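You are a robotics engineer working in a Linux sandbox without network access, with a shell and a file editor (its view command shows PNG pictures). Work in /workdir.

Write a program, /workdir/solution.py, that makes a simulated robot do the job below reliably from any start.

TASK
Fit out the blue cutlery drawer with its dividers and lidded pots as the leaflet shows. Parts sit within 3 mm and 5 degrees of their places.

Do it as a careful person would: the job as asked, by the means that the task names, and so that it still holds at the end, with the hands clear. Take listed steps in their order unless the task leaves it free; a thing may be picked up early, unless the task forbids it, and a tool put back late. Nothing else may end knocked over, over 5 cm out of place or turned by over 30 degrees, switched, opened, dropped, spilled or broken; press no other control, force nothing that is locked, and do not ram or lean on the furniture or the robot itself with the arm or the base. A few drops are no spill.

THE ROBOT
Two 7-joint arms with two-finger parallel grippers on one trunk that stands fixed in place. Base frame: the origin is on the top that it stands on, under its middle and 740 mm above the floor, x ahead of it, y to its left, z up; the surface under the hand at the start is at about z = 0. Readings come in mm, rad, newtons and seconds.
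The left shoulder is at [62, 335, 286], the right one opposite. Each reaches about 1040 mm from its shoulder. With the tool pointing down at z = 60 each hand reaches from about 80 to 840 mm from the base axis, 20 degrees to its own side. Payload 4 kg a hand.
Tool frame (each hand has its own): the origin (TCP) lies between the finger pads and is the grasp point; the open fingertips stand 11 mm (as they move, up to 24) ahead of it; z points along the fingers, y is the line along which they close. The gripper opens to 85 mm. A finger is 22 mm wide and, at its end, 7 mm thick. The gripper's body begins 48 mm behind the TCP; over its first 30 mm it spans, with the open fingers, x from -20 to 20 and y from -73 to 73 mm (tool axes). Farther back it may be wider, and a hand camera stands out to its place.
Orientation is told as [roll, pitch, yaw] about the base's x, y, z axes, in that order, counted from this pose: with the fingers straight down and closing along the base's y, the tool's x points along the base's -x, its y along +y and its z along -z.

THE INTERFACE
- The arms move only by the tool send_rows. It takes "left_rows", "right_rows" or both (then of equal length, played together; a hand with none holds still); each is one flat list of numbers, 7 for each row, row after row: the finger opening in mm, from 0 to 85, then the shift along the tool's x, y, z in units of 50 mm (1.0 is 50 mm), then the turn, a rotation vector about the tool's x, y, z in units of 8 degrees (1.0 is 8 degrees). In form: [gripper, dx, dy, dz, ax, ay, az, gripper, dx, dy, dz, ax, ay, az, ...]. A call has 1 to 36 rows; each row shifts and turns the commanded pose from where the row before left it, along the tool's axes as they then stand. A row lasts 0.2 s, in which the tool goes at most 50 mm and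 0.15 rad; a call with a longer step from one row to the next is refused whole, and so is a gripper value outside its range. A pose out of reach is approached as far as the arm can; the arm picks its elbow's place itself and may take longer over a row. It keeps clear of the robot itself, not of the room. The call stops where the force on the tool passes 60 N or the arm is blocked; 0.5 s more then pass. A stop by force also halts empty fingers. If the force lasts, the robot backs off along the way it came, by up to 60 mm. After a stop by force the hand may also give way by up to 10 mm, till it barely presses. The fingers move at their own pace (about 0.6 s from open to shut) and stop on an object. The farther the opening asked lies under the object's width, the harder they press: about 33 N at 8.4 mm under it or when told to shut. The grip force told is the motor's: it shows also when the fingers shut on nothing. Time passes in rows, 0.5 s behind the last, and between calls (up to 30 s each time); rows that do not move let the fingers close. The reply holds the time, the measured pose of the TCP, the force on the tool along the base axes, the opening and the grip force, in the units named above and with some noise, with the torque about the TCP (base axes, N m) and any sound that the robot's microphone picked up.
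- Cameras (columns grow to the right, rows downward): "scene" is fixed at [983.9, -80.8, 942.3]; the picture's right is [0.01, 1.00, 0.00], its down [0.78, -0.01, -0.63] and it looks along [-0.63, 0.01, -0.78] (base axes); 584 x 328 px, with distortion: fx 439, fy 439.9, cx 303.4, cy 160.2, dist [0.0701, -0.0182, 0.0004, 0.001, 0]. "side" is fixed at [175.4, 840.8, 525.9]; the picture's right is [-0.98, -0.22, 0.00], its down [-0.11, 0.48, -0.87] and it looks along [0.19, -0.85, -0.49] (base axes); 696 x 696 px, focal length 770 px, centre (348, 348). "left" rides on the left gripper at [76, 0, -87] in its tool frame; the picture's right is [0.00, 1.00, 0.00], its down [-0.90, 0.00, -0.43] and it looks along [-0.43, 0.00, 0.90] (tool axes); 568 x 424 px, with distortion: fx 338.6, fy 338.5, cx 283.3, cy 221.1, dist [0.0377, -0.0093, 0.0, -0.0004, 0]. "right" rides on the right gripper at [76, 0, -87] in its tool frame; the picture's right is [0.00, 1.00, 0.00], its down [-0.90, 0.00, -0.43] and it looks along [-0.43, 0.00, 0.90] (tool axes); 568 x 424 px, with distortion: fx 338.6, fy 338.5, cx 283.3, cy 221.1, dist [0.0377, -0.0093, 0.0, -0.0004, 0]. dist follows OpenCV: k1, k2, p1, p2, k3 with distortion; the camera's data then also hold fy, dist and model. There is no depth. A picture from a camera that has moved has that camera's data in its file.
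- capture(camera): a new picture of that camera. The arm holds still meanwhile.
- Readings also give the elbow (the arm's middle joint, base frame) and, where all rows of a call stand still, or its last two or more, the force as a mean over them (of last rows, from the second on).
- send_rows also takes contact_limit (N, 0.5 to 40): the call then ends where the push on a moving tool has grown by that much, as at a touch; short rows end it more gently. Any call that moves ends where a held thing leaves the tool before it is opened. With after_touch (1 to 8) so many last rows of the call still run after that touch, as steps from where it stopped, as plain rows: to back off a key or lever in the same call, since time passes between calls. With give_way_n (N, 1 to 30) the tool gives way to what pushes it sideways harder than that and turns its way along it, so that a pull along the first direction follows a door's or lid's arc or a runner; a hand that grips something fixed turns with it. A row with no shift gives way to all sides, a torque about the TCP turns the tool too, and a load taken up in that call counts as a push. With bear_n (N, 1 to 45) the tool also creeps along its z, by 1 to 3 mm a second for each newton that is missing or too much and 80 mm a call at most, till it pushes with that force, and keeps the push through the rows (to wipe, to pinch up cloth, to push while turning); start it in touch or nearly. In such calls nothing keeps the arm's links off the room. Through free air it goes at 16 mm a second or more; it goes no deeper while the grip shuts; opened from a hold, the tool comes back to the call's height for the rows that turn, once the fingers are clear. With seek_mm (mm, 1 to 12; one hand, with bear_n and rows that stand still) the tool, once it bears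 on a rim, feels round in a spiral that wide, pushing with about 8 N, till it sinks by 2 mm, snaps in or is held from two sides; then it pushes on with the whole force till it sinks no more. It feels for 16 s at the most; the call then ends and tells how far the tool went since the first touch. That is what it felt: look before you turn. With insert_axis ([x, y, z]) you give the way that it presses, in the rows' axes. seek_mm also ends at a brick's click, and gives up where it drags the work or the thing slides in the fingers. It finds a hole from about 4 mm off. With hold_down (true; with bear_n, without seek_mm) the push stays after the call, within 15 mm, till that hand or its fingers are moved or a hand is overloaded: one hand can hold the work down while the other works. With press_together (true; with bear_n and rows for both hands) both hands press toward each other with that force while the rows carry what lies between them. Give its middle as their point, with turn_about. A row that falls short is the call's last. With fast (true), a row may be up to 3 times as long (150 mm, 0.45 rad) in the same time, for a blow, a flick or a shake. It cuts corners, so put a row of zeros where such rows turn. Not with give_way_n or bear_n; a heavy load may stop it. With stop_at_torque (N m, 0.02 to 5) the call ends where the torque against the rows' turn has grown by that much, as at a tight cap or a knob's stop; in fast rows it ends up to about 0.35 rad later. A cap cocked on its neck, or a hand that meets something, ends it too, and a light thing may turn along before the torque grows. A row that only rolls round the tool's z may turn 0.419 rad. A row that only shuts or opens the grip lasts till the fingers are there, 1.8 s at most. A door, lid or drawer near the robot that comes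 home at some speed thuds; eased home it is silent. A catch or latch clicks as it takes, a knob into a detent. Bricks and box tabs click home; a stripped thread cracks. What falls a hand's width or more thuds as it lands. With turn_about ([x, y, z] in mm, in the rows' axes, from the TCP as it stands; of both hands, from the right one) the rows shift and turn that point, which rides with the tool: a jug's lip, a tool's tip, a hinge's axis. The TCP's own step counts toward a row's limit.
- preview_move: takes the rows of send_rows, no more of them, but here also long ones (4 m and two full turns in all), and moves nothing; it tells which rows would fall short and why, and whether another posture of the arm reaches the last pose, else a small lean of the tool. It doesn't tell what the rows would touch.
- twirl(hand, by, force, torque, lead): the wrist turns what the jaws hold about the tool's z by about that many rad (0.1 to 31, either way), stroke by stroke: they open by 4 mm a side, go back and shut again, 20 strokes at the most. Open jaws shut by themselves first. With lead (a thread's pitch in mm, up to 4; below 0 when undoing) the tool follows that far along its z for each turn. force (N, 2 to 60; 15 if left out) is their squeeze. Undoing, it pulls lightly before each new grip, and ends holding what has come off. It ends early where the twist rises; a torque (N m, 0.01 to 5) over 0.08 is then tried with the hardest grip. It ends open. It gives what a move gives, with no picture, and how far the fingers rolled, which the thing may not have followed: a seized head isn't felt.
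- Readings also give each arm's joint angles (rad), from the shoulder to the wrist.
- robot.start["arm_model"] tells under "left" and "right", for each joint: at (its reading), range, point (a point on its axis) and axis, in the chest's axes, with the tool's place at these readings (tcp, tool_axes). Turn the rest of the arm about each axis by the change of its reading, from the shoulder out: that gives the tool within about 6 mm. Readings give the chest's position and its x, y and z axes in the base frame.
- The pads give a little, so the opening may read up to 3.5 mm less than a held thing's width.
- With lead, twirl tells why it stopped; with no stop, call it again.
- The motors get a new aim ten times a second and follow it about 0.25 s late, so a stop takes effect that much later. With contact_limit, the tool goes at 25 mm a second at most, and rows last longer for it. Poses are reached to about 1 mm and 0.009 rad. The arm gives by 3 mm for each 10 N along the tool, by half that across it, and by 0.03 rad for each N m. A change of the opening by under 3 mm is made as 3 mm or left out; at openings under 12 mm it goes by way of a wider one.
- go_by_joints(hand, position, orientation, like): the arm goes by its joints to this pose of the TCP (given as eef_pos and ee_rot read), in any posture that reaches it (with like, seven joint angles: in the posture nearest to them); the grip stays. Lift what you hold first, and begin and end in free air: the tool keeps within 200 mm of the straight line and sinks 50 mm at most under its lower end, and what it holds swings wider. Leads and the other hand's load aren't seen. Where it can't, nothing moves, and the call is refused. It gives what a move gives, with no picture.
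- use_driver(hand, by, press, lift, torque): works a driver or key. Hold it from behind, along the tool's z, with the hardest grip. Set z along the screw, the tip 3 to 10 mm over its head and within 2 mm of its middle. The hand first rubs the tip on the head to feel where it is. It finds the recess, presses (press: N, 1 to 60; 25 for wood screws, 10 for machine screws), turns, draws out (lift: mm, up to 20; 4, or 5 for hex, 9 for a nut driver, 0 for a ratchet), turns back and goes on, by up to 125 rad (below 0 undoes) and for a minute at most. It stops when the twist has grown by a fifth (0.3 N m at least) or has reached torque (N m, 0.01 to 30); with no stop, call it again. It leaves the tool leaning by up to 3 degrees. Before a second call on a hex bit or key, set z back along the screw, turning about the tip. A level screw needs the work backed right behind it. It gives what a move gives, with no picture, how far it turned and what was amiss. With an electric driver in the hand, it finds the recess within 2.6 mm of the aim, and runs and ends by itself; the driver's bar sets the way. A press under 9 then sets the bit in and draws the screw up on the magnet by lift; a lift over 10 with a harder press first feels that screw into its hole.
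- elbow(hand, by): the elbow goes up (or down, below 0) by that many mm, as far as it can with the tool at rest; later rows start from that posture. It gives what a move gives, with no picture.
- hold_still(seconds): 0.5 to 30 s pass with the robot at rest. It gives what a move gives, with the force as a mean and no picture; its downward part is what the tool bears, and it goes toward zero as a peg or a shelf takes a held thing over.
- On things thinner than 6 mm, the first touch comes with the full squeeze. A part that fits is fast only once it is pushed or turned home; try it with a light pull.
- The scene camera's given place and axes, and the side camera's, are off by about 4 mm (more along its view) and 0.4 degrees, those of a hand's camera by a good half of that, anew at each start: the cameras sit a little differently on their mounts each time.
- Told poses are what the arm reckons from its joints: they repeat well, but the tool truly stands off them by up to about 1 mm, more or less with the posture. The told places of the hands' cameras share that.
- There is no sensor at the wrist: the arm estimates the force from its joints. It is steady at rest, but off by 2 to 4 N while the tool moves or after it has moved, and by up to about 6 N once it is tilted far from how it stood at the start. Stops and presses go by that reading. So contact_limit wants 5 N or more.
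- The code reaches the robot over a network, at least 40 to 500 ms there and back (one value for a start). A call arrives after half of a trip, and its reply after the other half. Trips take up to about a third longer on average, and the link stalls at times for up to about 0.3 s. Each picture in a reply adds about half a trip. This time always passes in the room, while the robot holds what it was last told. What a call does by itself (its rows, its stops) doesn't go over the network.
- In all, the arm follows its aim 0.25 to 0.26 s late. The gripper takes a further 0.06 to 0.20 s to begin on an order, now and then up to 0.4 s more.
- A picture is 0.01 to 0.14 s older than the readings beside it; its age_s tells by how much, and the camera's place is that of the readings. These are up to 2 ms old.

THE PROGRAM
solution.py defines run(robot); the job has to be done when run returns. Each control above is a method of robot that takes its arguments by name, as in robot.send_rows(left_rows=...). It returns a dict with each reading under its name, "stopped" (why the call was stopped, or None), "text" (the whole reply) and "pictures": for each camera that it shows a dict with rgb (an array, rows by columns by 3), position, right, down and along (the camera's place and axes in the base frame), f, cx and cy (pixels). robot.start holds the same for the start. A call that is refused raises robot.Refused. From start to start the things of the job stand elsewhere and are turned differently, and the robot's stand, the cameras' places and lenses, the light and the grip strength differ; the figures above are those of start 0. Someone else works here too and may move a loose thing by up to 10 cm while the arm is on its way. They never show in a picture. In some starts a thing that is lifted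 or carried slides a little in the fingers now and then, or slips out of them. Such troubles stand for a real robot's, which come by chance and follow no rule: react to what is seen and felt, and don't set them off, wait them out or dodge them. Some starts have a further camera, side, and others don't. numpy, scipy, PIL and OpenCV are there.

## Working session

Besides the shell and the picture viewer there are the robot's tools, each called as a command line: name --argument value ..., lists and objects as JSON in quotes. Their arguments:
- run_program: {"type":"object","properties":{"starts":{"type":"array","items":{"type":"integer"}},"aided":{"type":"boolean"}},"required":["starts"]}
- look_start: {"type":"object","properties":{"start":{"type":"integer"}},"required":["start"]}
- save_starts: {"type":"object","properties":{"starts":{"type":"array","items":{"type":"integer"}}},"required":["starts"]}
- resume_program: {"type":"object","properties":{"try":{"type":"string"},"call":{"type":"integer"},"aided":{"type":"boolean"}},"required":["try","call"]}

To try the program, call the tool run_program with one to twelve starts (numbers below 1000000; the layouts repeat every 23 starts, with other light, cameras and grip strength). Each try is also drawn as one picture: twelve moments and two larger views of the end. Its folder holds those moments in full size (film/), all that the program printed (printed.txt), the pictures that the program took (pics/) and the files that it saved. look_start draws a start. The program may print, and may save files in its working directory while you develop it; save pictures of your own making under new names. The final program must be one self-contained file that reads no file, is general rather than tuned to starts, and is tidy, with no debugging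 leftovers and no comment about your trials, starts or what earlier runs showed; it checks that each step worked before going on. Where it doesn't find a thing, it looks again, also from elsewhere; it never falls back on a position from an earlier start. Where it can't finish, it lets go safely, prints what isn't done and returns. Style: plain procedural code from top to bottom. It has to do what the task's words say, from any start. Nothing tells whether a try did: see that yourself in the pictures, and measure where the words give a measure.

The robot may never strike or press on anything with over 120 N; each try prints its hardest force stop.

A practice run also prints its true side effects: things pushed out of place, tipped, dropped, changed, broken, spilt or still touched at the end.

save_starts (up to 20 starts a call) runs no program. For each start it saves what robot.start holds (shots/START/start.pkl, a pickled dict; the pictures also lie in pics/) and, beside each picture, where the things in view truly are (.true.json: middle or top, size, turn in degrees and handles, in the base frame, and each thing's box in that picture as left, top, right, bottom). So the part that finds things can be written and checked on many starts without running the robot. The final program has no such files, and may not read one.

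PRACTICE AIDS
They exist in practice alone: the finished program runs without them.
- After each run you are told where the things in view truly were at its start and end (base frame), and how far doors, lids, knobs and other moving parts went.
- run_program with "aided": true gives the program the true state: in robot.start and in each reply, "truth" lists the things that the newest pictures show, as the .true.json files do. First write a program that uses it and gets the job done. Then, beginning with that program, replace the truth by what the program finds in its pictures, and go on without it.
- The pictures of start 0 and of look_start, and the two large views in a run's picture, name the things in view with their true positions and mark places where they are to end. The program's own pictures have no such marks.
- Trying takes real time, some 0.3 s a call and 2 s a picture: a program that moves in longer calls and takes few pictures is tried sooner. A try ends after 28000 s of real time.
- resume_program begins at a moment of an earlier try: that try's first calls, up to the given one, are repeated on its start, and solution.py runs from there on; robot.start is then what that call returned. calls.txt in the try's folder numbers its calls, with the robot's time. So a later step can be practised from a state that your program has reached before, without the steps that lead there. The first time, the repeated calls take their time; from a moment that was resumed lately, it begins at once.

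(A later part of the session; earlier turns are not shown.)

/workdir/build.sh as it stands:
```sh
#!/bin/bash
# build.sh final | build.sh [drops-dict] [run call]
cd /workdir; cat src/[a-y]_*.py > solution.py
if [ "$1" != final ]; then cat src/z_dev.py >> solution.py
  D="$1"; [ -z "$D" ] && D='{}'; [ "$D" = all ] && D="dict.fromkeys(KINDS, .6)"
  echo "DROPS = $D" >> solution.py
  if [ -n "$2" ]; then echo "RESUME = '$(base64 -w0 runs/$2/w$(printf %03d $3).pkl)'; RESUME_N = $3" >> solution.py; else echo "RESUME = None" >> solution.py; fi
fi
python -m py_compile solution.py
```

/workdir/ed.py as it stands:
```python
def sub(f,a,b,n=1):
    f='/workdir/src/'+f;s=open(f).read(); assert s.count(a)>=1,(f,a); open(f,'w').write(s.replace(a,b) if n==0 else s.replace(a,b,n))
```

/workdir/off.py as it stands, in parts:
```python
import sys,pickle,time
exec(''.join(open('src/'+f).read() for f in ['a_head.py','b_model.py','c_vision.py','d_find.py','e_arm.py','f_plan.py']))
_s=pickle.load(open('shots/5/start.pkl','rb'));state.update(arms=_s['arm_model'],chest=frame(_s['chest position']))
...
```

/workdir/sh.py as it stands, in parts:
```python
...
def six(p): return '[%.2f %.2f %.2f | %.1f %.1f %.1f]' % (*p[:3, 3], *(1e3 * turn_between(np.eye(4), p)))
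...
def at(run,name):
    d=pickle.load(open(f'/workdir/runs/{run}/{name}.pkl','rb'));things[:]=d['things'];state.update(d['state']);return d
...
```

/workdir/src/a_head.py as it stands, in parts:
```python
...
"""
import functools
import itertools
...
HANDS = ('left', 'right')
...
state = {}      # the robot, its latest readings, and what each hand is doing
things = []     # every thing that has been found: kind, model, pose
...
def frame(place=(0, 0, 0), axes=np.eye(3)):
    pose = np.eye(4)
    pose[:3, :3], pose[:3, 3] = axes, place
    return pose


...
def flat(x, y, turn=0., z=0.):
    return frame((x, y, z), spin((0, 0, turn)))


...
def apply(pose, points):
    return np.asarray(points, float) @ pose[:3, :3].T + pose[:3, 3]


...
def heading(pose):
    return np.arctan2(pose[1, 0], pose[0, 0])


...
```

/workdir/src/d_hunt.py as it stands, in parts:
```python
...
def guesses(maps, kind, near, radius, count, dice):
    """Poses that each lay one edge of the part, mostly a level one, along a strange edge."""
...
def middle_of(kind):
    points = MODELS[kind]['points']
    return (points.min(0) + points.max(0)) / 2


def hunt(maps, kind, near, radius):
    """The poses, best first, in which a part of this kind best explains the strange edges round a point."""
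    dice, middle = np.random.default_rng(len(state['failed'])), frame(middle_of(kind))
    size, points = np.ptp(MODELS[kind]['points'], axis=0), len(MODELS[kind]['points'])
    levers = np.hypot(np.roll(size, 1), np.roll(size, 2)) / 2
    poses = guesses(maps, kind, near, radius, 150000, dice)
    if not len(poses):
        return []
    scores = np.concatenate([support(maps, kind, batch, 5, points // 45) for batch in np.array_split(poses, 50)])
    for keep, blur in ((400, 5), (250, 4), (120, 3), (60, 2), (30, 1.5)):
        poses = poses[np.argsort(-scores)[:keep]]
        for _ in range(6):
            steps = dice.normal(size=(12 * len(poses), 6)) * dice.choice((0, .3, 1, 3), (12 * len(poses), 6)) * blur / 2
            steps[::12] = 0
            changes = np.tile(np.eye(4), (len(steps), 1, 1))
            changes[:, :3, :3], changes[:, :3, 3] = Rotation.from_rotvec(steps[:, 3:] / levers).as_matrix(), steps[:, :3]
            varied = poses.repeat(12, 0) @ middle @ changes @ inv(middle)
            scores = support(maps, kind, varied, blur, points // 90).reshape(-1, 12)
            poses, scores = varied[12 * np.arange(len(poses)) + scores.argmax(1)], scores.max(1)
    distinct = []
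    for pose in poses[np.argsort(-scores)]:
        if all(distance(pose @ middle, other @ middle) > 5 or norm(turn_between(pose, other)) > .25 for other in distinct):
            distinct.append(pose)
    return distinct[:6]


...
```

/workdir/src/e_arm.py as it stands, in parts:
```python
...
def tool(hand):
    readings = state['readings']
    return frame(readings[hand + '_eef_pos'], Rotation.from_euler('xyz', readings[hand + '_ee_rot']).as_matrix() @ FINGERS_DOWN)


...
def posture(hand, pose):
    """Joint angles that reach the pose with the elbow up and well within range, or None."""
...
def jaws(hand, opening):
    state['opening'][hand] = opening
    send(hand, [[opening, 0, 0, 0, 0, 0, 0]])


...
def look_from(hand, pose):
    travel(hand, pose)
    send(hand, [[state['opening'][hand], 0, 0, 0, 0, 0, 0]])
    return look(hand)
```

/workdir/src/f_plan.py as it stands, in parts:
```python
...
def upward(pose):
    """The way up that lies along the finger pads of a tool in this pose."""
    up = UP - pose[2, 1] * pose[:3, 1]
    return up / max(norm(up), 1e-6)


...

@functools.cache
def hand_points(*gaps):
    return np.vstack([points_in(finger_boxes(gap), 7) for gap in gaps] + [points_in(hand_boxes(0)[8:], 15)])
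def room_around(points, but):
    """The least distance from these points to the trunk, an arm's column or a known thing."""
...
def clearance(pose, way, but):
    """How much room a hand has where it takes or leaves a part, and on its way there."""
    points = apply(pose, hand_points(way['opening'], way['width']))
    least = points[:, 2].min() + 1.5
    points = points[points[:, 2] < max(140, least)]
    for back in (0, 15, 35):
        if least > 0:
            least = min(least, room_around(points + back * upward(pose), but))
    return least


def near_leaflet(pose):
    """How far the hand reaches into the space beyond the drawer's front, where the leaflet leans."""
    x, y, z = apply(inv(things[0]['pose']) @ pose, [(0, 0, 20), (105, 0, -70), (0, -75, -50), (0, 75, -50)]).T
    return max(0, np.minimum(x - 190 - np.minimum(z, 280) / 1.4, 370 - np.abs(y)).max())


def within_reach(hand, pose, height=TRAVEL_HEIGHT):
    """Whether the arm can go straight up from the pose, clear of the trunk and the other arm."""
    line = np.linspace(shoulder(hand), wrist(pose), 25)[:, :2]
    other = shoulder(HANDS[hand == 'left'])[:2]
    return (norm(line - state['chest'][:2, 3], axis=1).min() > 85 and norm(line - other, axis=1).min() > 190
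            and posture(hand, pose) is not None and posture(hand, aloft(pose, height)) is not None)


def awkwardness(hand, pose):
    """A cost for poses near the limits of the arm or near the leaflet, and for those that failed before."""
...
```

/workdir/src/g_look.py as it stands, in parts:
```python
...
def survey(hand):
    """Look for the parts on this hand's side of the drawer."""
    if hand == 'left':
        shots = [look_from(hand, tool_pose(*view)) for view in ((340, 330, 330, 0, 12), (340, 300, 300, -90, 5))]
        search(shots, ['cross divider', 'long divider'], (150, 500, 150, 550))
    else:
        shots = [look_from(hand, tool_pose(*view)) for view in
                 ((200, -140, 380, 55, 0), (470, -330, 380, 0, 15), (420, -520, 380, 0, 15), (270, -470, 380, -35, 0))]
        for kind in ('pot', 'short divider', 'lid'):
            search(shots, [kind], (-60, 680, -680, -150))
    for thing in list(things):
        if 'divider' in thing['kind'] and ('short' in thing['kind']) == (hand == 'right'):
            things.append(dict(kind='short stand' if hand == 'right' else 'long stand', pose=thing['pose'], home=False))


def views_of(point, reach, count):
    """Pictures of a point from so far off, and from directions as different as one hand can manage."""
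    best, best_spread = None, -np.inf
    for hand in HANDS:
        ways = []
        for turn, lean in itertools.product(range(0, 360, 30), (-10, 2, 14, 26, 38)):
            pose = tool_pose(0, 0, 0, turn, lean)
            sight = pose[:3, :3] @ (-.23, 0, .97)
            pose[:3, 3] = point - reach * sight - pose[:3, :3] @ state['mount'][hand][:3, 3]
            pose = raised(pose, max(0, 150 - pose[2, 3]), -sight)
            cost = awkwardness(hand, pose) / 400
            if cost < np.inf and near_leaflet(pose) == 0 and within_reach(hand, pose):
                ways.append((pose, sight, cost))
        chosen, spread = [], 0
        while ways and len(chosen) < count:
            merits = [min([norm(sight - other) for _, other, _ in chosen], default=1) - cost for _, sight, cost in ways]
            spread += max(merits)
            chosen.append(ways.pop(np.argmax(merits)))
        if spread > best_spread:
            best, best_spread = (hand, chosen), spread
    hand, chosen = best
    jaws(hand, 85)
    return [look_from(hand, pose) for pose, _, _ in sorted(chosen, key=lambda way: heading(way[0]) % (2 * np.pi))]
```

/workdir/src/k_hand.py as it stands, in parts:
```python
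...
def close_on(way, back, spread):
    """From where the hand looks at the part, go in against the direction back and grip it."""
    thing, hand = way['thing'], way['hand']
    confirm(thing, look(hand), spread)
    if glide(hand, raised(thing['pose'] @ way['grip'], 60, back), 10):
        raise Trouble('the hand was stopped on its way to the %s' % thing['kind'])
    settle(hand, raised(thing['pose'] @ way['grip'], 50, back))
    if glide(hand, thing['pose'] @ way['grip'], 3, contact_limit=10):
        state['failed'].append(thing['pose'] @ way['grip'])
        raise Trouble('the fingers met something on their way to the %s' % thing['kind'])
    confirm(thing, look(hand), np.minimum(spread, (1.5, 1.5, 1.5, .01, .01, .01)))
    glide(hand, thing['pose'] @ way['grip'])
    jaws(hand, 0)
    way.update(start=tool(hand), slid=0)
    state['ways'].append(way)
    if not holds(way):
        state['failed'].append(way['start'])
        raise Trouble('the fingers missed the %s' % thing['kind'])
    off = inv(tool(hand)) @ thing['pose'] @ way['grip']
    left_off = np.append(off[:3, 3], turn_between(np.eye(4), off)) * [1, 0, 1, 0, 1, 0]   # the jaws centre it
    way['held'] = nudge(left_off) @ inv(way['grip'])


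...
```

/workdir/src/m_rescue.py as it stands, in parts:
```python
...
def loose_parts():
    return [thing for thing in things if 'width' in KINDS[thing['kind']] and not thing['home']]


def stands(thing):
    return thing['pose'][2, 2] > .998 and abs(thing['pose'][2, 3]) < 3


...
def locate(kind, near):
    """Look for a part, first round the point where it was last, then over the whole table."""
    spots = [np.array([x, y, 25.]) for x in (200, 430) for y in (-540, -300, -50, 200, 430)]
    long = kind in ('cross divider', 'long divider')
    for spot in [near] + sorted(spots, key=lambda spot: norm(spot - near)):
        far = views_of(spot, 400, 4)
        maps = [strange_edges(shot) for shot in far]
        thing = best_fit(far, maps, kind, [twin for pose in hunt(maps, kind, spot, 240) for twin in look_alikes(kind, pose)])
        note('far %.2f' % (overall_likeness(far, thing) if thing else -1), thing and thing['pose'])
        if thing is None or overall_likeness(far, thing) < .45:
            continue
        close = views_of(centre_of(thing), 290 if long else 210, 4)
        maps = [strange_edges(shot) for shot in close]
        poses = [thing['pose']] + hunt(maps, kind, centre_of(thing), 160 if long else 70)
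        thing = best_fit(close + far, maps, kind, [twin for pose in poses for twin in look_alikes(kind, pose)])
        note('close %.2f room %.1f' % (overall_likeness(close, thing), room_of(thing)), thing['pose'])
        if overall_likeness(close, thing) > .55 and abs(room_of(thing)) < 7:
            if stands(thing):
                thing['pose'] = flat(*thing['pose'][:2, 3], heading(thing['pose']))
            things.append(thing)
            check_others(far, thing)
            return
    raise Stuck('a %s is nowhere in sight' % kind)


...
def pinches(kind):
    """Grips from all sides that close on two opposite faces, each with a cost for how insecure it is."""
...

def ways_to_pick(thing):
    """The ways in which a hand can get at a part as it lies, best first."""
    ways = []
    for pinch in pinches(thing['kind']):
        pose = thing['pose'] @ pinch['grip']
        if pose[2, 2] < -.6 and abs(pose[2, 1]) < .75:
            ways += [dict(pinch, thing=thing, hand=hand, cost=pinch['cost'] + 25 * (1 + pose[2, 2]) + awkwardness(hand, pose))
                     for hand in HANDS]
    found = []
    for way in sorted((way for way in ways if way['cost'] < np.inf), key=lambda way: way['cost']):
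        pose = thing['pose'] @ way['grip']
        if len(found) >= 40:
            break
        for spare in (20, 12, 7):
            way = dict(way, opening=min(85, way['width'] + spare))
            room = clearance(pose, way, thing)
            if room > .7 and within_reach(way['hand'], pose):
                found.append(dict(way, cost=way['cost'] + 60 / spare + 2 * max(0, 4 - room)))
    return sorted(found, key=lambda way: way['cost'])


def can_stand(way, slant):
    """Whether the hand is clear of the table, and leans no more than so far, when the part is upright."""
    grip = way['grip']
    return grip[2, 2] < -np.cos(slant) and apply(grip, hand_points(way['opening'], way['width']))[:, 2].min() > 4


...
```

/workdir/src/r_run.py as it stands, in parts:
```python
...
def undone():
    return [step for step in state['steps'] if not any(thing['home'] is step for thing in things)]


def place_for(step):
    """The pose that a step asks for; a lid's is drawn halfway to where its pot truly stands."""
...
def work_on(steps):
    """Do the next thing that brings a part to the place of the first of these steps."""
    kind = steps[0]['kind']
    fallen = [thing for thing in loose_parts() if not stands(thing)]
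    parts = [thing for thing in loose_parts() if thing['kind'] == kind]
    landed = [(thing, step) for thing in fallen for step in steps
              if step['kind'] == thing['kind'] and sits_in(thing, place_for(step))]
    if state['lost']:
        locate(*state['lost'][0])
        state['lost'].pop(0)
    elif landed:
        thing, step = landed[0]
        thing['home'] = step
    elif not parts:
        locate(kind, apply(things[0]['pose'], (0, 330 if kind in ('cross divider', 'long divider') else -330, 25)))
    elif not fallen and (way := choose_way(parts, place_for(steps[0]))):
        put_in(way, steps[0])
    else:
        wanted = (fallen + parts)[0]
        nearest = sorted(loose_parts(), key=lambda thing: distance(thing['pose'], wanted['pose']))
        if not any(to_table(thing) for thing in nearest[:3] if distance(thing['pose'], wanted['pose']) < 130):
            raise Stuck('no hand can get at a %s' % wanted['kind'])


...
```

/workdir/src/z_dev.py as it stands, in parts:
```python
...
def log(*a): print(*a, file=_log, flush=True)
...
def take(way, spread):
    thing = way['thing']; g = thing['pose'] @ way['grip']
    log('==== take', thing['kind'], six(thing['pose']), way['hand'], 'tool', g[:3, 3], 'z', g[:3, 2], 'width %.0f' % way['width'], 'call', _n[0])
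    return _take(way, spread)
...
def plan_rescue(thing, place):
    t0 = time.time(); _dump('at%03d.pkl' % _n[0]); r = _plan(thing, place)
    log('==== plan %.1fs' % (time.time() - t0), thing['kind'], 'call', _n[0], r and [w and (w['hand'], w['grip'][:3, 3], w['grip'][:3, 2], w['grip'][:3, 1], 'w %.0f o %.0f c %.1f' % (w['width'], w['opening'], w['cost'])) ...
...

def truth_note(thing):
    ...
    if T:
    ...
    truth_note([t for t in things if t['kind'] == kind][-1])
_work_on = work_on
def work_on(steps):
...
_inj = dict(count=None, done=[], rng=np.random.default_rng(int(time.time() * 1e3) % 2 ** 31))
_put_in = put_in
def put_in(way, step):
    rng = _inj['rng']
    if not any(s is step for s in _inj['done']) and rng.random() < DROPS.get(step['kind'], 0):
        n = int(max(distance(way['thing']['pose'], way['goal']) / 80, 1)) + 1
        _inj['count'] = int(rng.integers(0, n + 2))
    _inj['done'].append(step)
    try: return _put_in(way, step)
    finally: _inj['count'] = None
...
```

View /workdir/pics/a.png

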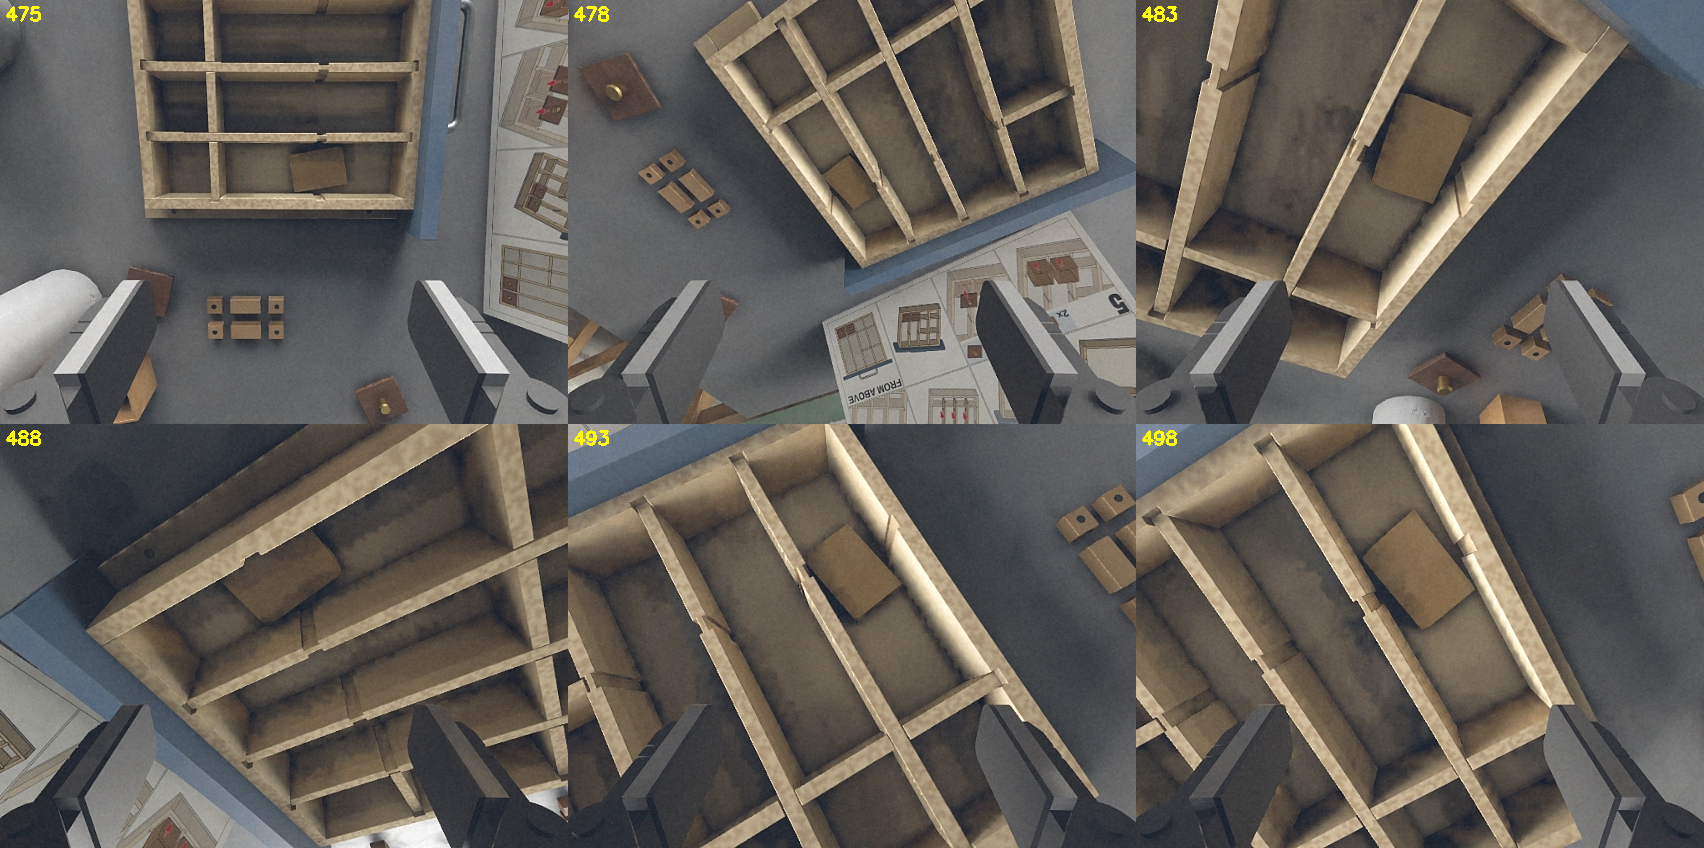

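```bash
cd /workdir; python - <<'E'
from ed import sub
sub('g_look.py',"""            if cost < np.inf and near_leaflet(pose) == 0 and within_reach(hand, pose):
""","""            if (cost < np.inf and near_leaflet(pose) == 0 and within_reach(hand, pose)
                    and room_around(apply(pose, hand_points(85)), None) > 25):
""")
sub('g_look.py',"""    hand, chosen = best
    jaws(hand, 85)
    return [look_from(hand, pose) for pose, _, _ in sorted(chosen, key=lambda way: heading(way[0]) % (2 * np.pi))]
""","""    (hand, chosen), shots = best, []
    jaws(hand, 85)
    for pose, _, _ in sorted(chosen, key=lambda way: posture(hand, way[0])[6]):
        with contextlib.suppress(Trouble):
            shots.append(look_from(hand, pose))
    return shots
""")
sub('a_head.py',"import functools","import contextlib\nimport functools")
sub('d_hunt.py',"""    poses = guesses(maps, kind, near, radius, 150000, dice)
""","""    poses = guesses(maps, kind, near, radius, 150000, dice) if maps else []
""")
s=open('src/m_rescue.py').read()
a=s.index('def ways_to_pick');b=s.index('def can_stand')
s=s[:a]+'''def ways_to_pick(thing):
    """The ways in which a hand can get at a part as it lies, best first.

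    Where there is little room, the jaws may come twisted against the part, and turn it as they shut.
    """
    ways, found = [], []
    for pinch, twist, hand in itertools.product(pinches(thing['kind']), (0, -.1, .1, -.2, .2), HANDS):
        way = dict(pinch, thing=thing, hand=hand, twist=twist)
        pose = taking_pose(way)
        if pose[2, 2] < -.6 and abs(pose[2, 1]) < .75 and not (twist and thing['kind'] in LONG_KINDS):
            ways.append(dict(way, cost=way['cost'] + 25 * (1 + pose[2, 2]) + 50 * abs(twist) + awkwardness(hand, pose)))
    for way in sorted(ways, key=lambda way: way['cost']):
        pose = taking_pose(way)
        if len(found) >= 40 or way['cost'] > (found[0]['cost'] + 15 if found else 100):
            break
        for spare in (20, 12, 7):
            way = dict(way, opening=min(85, way['width'] + spare + 25 * abs(way['twist'])))
            room = clearance(pose, way, thing)
            if room > .7 and within_reach(way['hand'], pose):
                found.append(dict(way, cost=way['cost'] + 60 / spare + 2 * max(0, 4 - room)))
    return sorted(found, key=lambda way: way['cost'])


'''+s[b:]
s=s.replace("long = kind in ('cross divider', 'long divider')","long = kind in LONG_KINDS")
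open('src/m_rescue.py','w').write(s)
sub('r_run.py',"kind in ('cross divider', 'long divider')","kind in LONG_KINDS")
sub('g_look.py',"['cross divider', 'long divider']","LONG_KINDS")
sub('a_head.py',"HANDS = ","LONG_KINDS = ('cross divider', 'long divider')\nHANDS = ")
sub('f_plan.py',"@functools.cache\ndef hand_points",'''def taking_pose(way):
    return way['thing']['pose'] @ way['grip'] @ flat(0, 0, way.get('twist', 0))


@functools.cache
def hand_points''')
sub('k_hand.py',"thing['pose'] @ way['grip']","taking_pose(way)",0)
sub('k_hand.py',"off = inv(tool(hand)) @ taking_pose(way)","off = inv(tool(hand)) @ thing['pose'] @ way['grip']")
sub('z_dev.py',"_work_on = work_on","""_note = note
def note(name, p=None):
    _note(name, p)
    if name == 'final': truth_note(state['part'])
_work_on = work_on""")
sub('z_dev.py',"def put_in(way, step):\n    rng","def put_in(way, step):\n    _inj['rng'] = _inj['rng']\n    rng")
E
cat > t19.py <<'E'
from sh import *
def show(r): return r and [w and (w['hand'], w['grip'][:3, 3], w['grip'][:3, 2], w['grip'][:3, 1], 'w %.0f o %.0f c %.1f tw %.1f' % (w['width'], w['opening'], w['cost'],w.get('twist',0))) for w in r[:2]], r and r[2] is not None and six(r[2]), r and six(r[3])
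at(sys.argv[1],'at'+sys.argv[2]);th=[t for t in loose_parts() if not stands(t)][0]
print(th['kind'],six(inv(things[0]['pose'])@th['pose']@frame(middle_of(th['kind']))))
t0=time.time();print(show(plan_rescue(th,place_for(undone()[0]))),time.time()-t0)
E
python t19.py 015_start5 498; cat > ev.sh <<'E'
#!/bin/bash
for d in "$@"; do echo "=== $d"; grep -E "INJ|====|!!!!|TRUE|## far|## close|## final|## press|## sought|END|Error|## drag" $d/log.txt | grep -v "send " | sed "s/array//g; s/'size': \[[^]]*\], //; s/'name': //; s/  */ /g" | cut -c1-${W:-250}; done
E
chmod +x ev.sh; ./build.sh "{'long divider':.4,'pot':.9,'lid':.9}"
```

```text
short divider [44.86 -104.45 12.91 | -163.0 2132.5 -2105.7]
([('left', array([  0.  , -15.52,  22.5 ]), array([0., 1., 0.]), array([1., 0., 0.]), 'w 64 o 85 c 18.0 tw 0.1'), ('right', array([ 0.  ,  0.  , 41.28]), array([-0., -0., -1.]), array([0., 1., 0.]), 'w 9 o 31 c 2.1 tw 0.0')], '[370.00 17.06 251.96 | -0.0 1202.2 -2902.5]', '[400.65 -275.13 0.00 | 0.0 0.0 3140.3]') 59.54667043685913
```

```bash
cd /workdir; python - <<'E'
from ed import sub
sub('f_plan.py',"""    for back in (0, 15, 35):
        if least > 0:
            least = min(least, room_around(points + back * upward(pose), but))
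""","""    for back, every in ((0, 11), (0, 1), (15, 1), (35, 1)):
        if least > 0:
            least = min(least, room_around(points[::every] + back * upward(pose), but))
""")
sub('m_rescue.py',"""        for spare in (20, 12, 7):
            way = dict(way, opening=min(85, way['width'] + spare + 25 * abs(way['twist'])))
            room = clearance(pose, way, thing)
            if room > .7 and within_reach(way['hand'], pose):
                found.append(dict(way, cost=way['cost'] + 60 / spare + 2 * max(0, 4 - room)))
""","""        for spare in (7, 12, 20):
            way = dict(way, opening=min(85, way['width'] + spare + 25 * abs(way['twist'])))
            room = clearance(pose, way, thing)
            if room < .7 or not within_reach(way['hand'], pose):
                break
            found.append(dict(way, cost=way['cost'] + 60 / spare + 2 * max(0, 4 - room)))
""")
E
python t19.py 015_start5 498; ./build.sh "{'long divider':.4,'pot':.9,'lid':.9}"
```

```text
short divider [44.86 -104.45 12.91 | -163.0 2132.5 -2105.7]
([('left', array([  0.  , -15.52,  22.5 ]), array([0., 1., 0.]), array([1., 0., 0.]), 'w 64 o 85 c 18.0 tw 0.1'), ('right', array([ 0.  ,  0.  , 41.28]), array([-0., -0., -1.]), array([0., 1., 0.]), 'w 9 o 31 c 2.1 tw 0.0')], '[370.00 17.06 251.96 | -0.0 1202.2 -2902.5]', '[400.65 -275.13 0.00 | 0.0 0.0 3140.3]') 6.180316925048828
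```

run_program --starts '[3,8,9]' --aided true

```text
start 3: the program ran to its end; ended at 2224 s after 1171 calls; force stops 0; side effects: none; picture: runs/016_start3/film.png
truly, at the start (base frame, mm): cross divider middle [310.0, 445.0, 23.0], turned 0.0 degrees; long divider middle [310.0, 400.0, 23.0], turned -180.0 degrees; long divider middle [310.0, 355.0, 23.0], turned -180.0 degrees; long divider middle [310.0, 310.0, 23.0], turned -180.0 degrees; short divider middle [220.0, -300.0, 23.0], turned -90.0 degrees; beech pot middle [217.0, -433.0, 32.0], turned 98.0 degrees; walnut lid middle [25.0, -229.0, 13.0], turned 37.0 degrees; short divider middle [270.0, -300.0, 23.0], turned -90.0 degrees; beech pot middle [327.0, -403.0, 32.0], turned -128.0 degrees; walnut lid middle [450.0, -234.0, 13.0], turned -56.0 degrees; cutlery drawer middle [316.0, 0.0, 40.0], turned 90.0 degrees; leaflet middle [631.0, -59.0, 133.0], turned -94.0 degrees
truly, at the end (base frame, mm): cross divider middle [220.0, 0.0, 32.0], turned -90.0 degrees; long divider middle [290.0, -69.0, 32.0], turned 180.0 degrees; long divider middle [290.0, 0.0, 32.0], turned -180.0 degrees; long divider middle [290.0, 69.0, 32.0], turned -180.0 degrees; short divider middle [335.0, 35.0, 32.0], turned -90.0 degrees; beech pot middle [185.0, -103.0, 41.0], turned -180.0 degrees; walnut lid middle [25.0, -229.0, 13.0], turned 37.0 degrees; short divider middle [335.0, 103.0, 32.0], turned -90.0 degrees; beech pot middle [186.0, -33.0, 41.0], turned 0.0 degrees; walnut lid middle [188.0, -34.0, 83.0], turned -91.0 degrees
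Beginning anew, as the hand was stopped on its way
Beginning anew, as the hand was stopped on its way
Beginning anew, as the hand was stopped on its way
Beginning anew, as the hand was stopped on its way
Beginning anew, as the pot could not be lifted
Beginning anew, as the pot could not be lifted
Beginning anew, as the hand was stopped on its way
Stopping, as a lid is nowhere in sight
Not done: the lid at x = -104, y = -34 in the drawer
Not done: the lid at x = -104, y = -104 in the drawer

start 8: the program ran to its end; ended at 2287 s after 1148 calls; force stops 0; side effects: none; picture: runs/016_start8/film.png
truly, at the start (base frame, mm): cross divider middle [310.0, 445.0, 23.0], turned 0.0 degrees; long divider middle [310.0, 400.0, 23.0], turned 180.0 degrees; long divider middle [310.0, 355.0, 23.0], turned 180.0 degrees; long divider middle [310.0, 310.0, 23.0], turned 180.0 degrees; short divider middle [220.0, -300.0, 23.0], turned -90.0 degrees; beech pot middle [400.0, -277.0, 32.0], turned 135.0 degrees; walnut lid middle [411.0, -557.0, 13.0], turned -4.0 degrees; short divider middle [270.0, -300.0, 23.0], turned -90.0 degrees; beech pot middle [387.0, -396.0, 32.0], turned -90.0 degrees; walnut lid middle [-7.0, -240.0, 13.0], turned 78.0 degrees; leaflet middle [623.0, -117.0, 133.0], turned -94.0 degrees; cutlery drawer middle [316.0, 0.0, 40.0], turned 90.0 degrees
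truly, at the end (base frame, mm): cross divider middle [220.0, 0.0, 32.0], turned -90.0 degrees; long divider middle [290.0, -69.0, 32.0], turned 180.0 degrees; long divider middle [289.0, 69.0, 32.0], turned -180.0 degrees; long divider middle [289.0, -1.0, 32.0], turned 180.0 degrees; short divider middle [334.0, 34.0, 32.0], turned -90.0 degrees; beech pot middle [185.0, -34.0, 41.0], turned 90.0 degrees; walnut lid middle [185.0, -33.0, 80.0], turned 90.0 degrees; short divider middle [335.0, 103.0, 32.0], turned -90.0 degrees; beech pot middle [183.0, -103.0, 41.0], turned 90.0 degrees; walnut lid middle [33.0, -131.0, 15.0], turned 146.0 degrees
Beginning anew, as the hand was stopped on its way
Beginning anew, as the hand was stopped on its way
Beginning anew, as the hand was stopped on its way
Beginning anew, as the arm found no way
Beginning anew, as the arm found no way
Beginning anew, as the arm found no way
Stopping, as a lid is nowhere in sight
Not done: the lid at x = -104, y = -104 in the drawer

start 9: the program ran to its end; ended at 1123 s after 663 calls; force stops 0; side effects: none; picture: runs/016_start9/film.png
truly, at the start (base frame, mm): cross divider middle [360.0, 345.0, 23.0], turned 0.0 degrees; long divider middle [360.0, 300.0, 23.0], turned 180.0 degrees; long divider middle [360.0, 255.0, 23.0], turned 180.0 degrees; long divider middle [360.0, 210.0, 23.0], turned 180.0 degrees; short divider middle [270.0, -400.0, 23.0], turned -90.0 degrees; beech pot middle [467.0, -381.0, 32.0], turned 7.0 degrees; walnut lid middle [227.0, -578.0, 13.0], turned 19.0 degrees; short divider middle [320.0, -400.0, 23.0], turned -90.0 degrees; beech pot middle [189.0, -469.0, 32.0], turned -99.0 degrees; walnut lid middle [459.0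, -618.0, 13.0], turned -58.0 degrees; cutlery drawer middle [366.0, -100.0, 40.0], turned 90.0 degrees; leaflet middle [699.0, -150.0, 133.0], turned -90.0 degrees
truly, at the end (base frame, mm): cross divider middle [271.0, -100.0, 32.0], turned -90.0 degrees; long divider middle [341.0, -100.0, 32.0], turned 180.0 degrees; long divider middle [340.0, -31.0, 32.0], turned 180.0 degrees; long divider middle [340.0, -169.0, 32.0], turned 180.0 degrees; short divider middle [386.0, -66.0, 32.0], turned 91.0 degrees; beech pot middle [235.0, -134.0, 41.0], turned 90.0 degrees; walnut lid middle [235.0, -133.0, 80.0], turned 90.0 degrees; short divider middle [386.0, 4.0, 32.0], turned 90.0 degrees; beech pot middle [236.0, -202.0, 41.0], turned 90.0 degrees; walnut lid middle [236.0, -202.0, 80.0], turned 0.0 degrees; electric cross screwdriver middle [78.0, 869.0, 159.0], turned 0.0 degrees
Beginning anew, as the hand was stopped on its way
Beginning anew, as the hand was stopped on its way
Beginning anew, as the lid could not be lifted
Beginning anew, as the lid has slipped out of the fingers
Stopping, as no hand can get at a lid
Not done: the lid at x = -104, y = -104 in the drawer
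```

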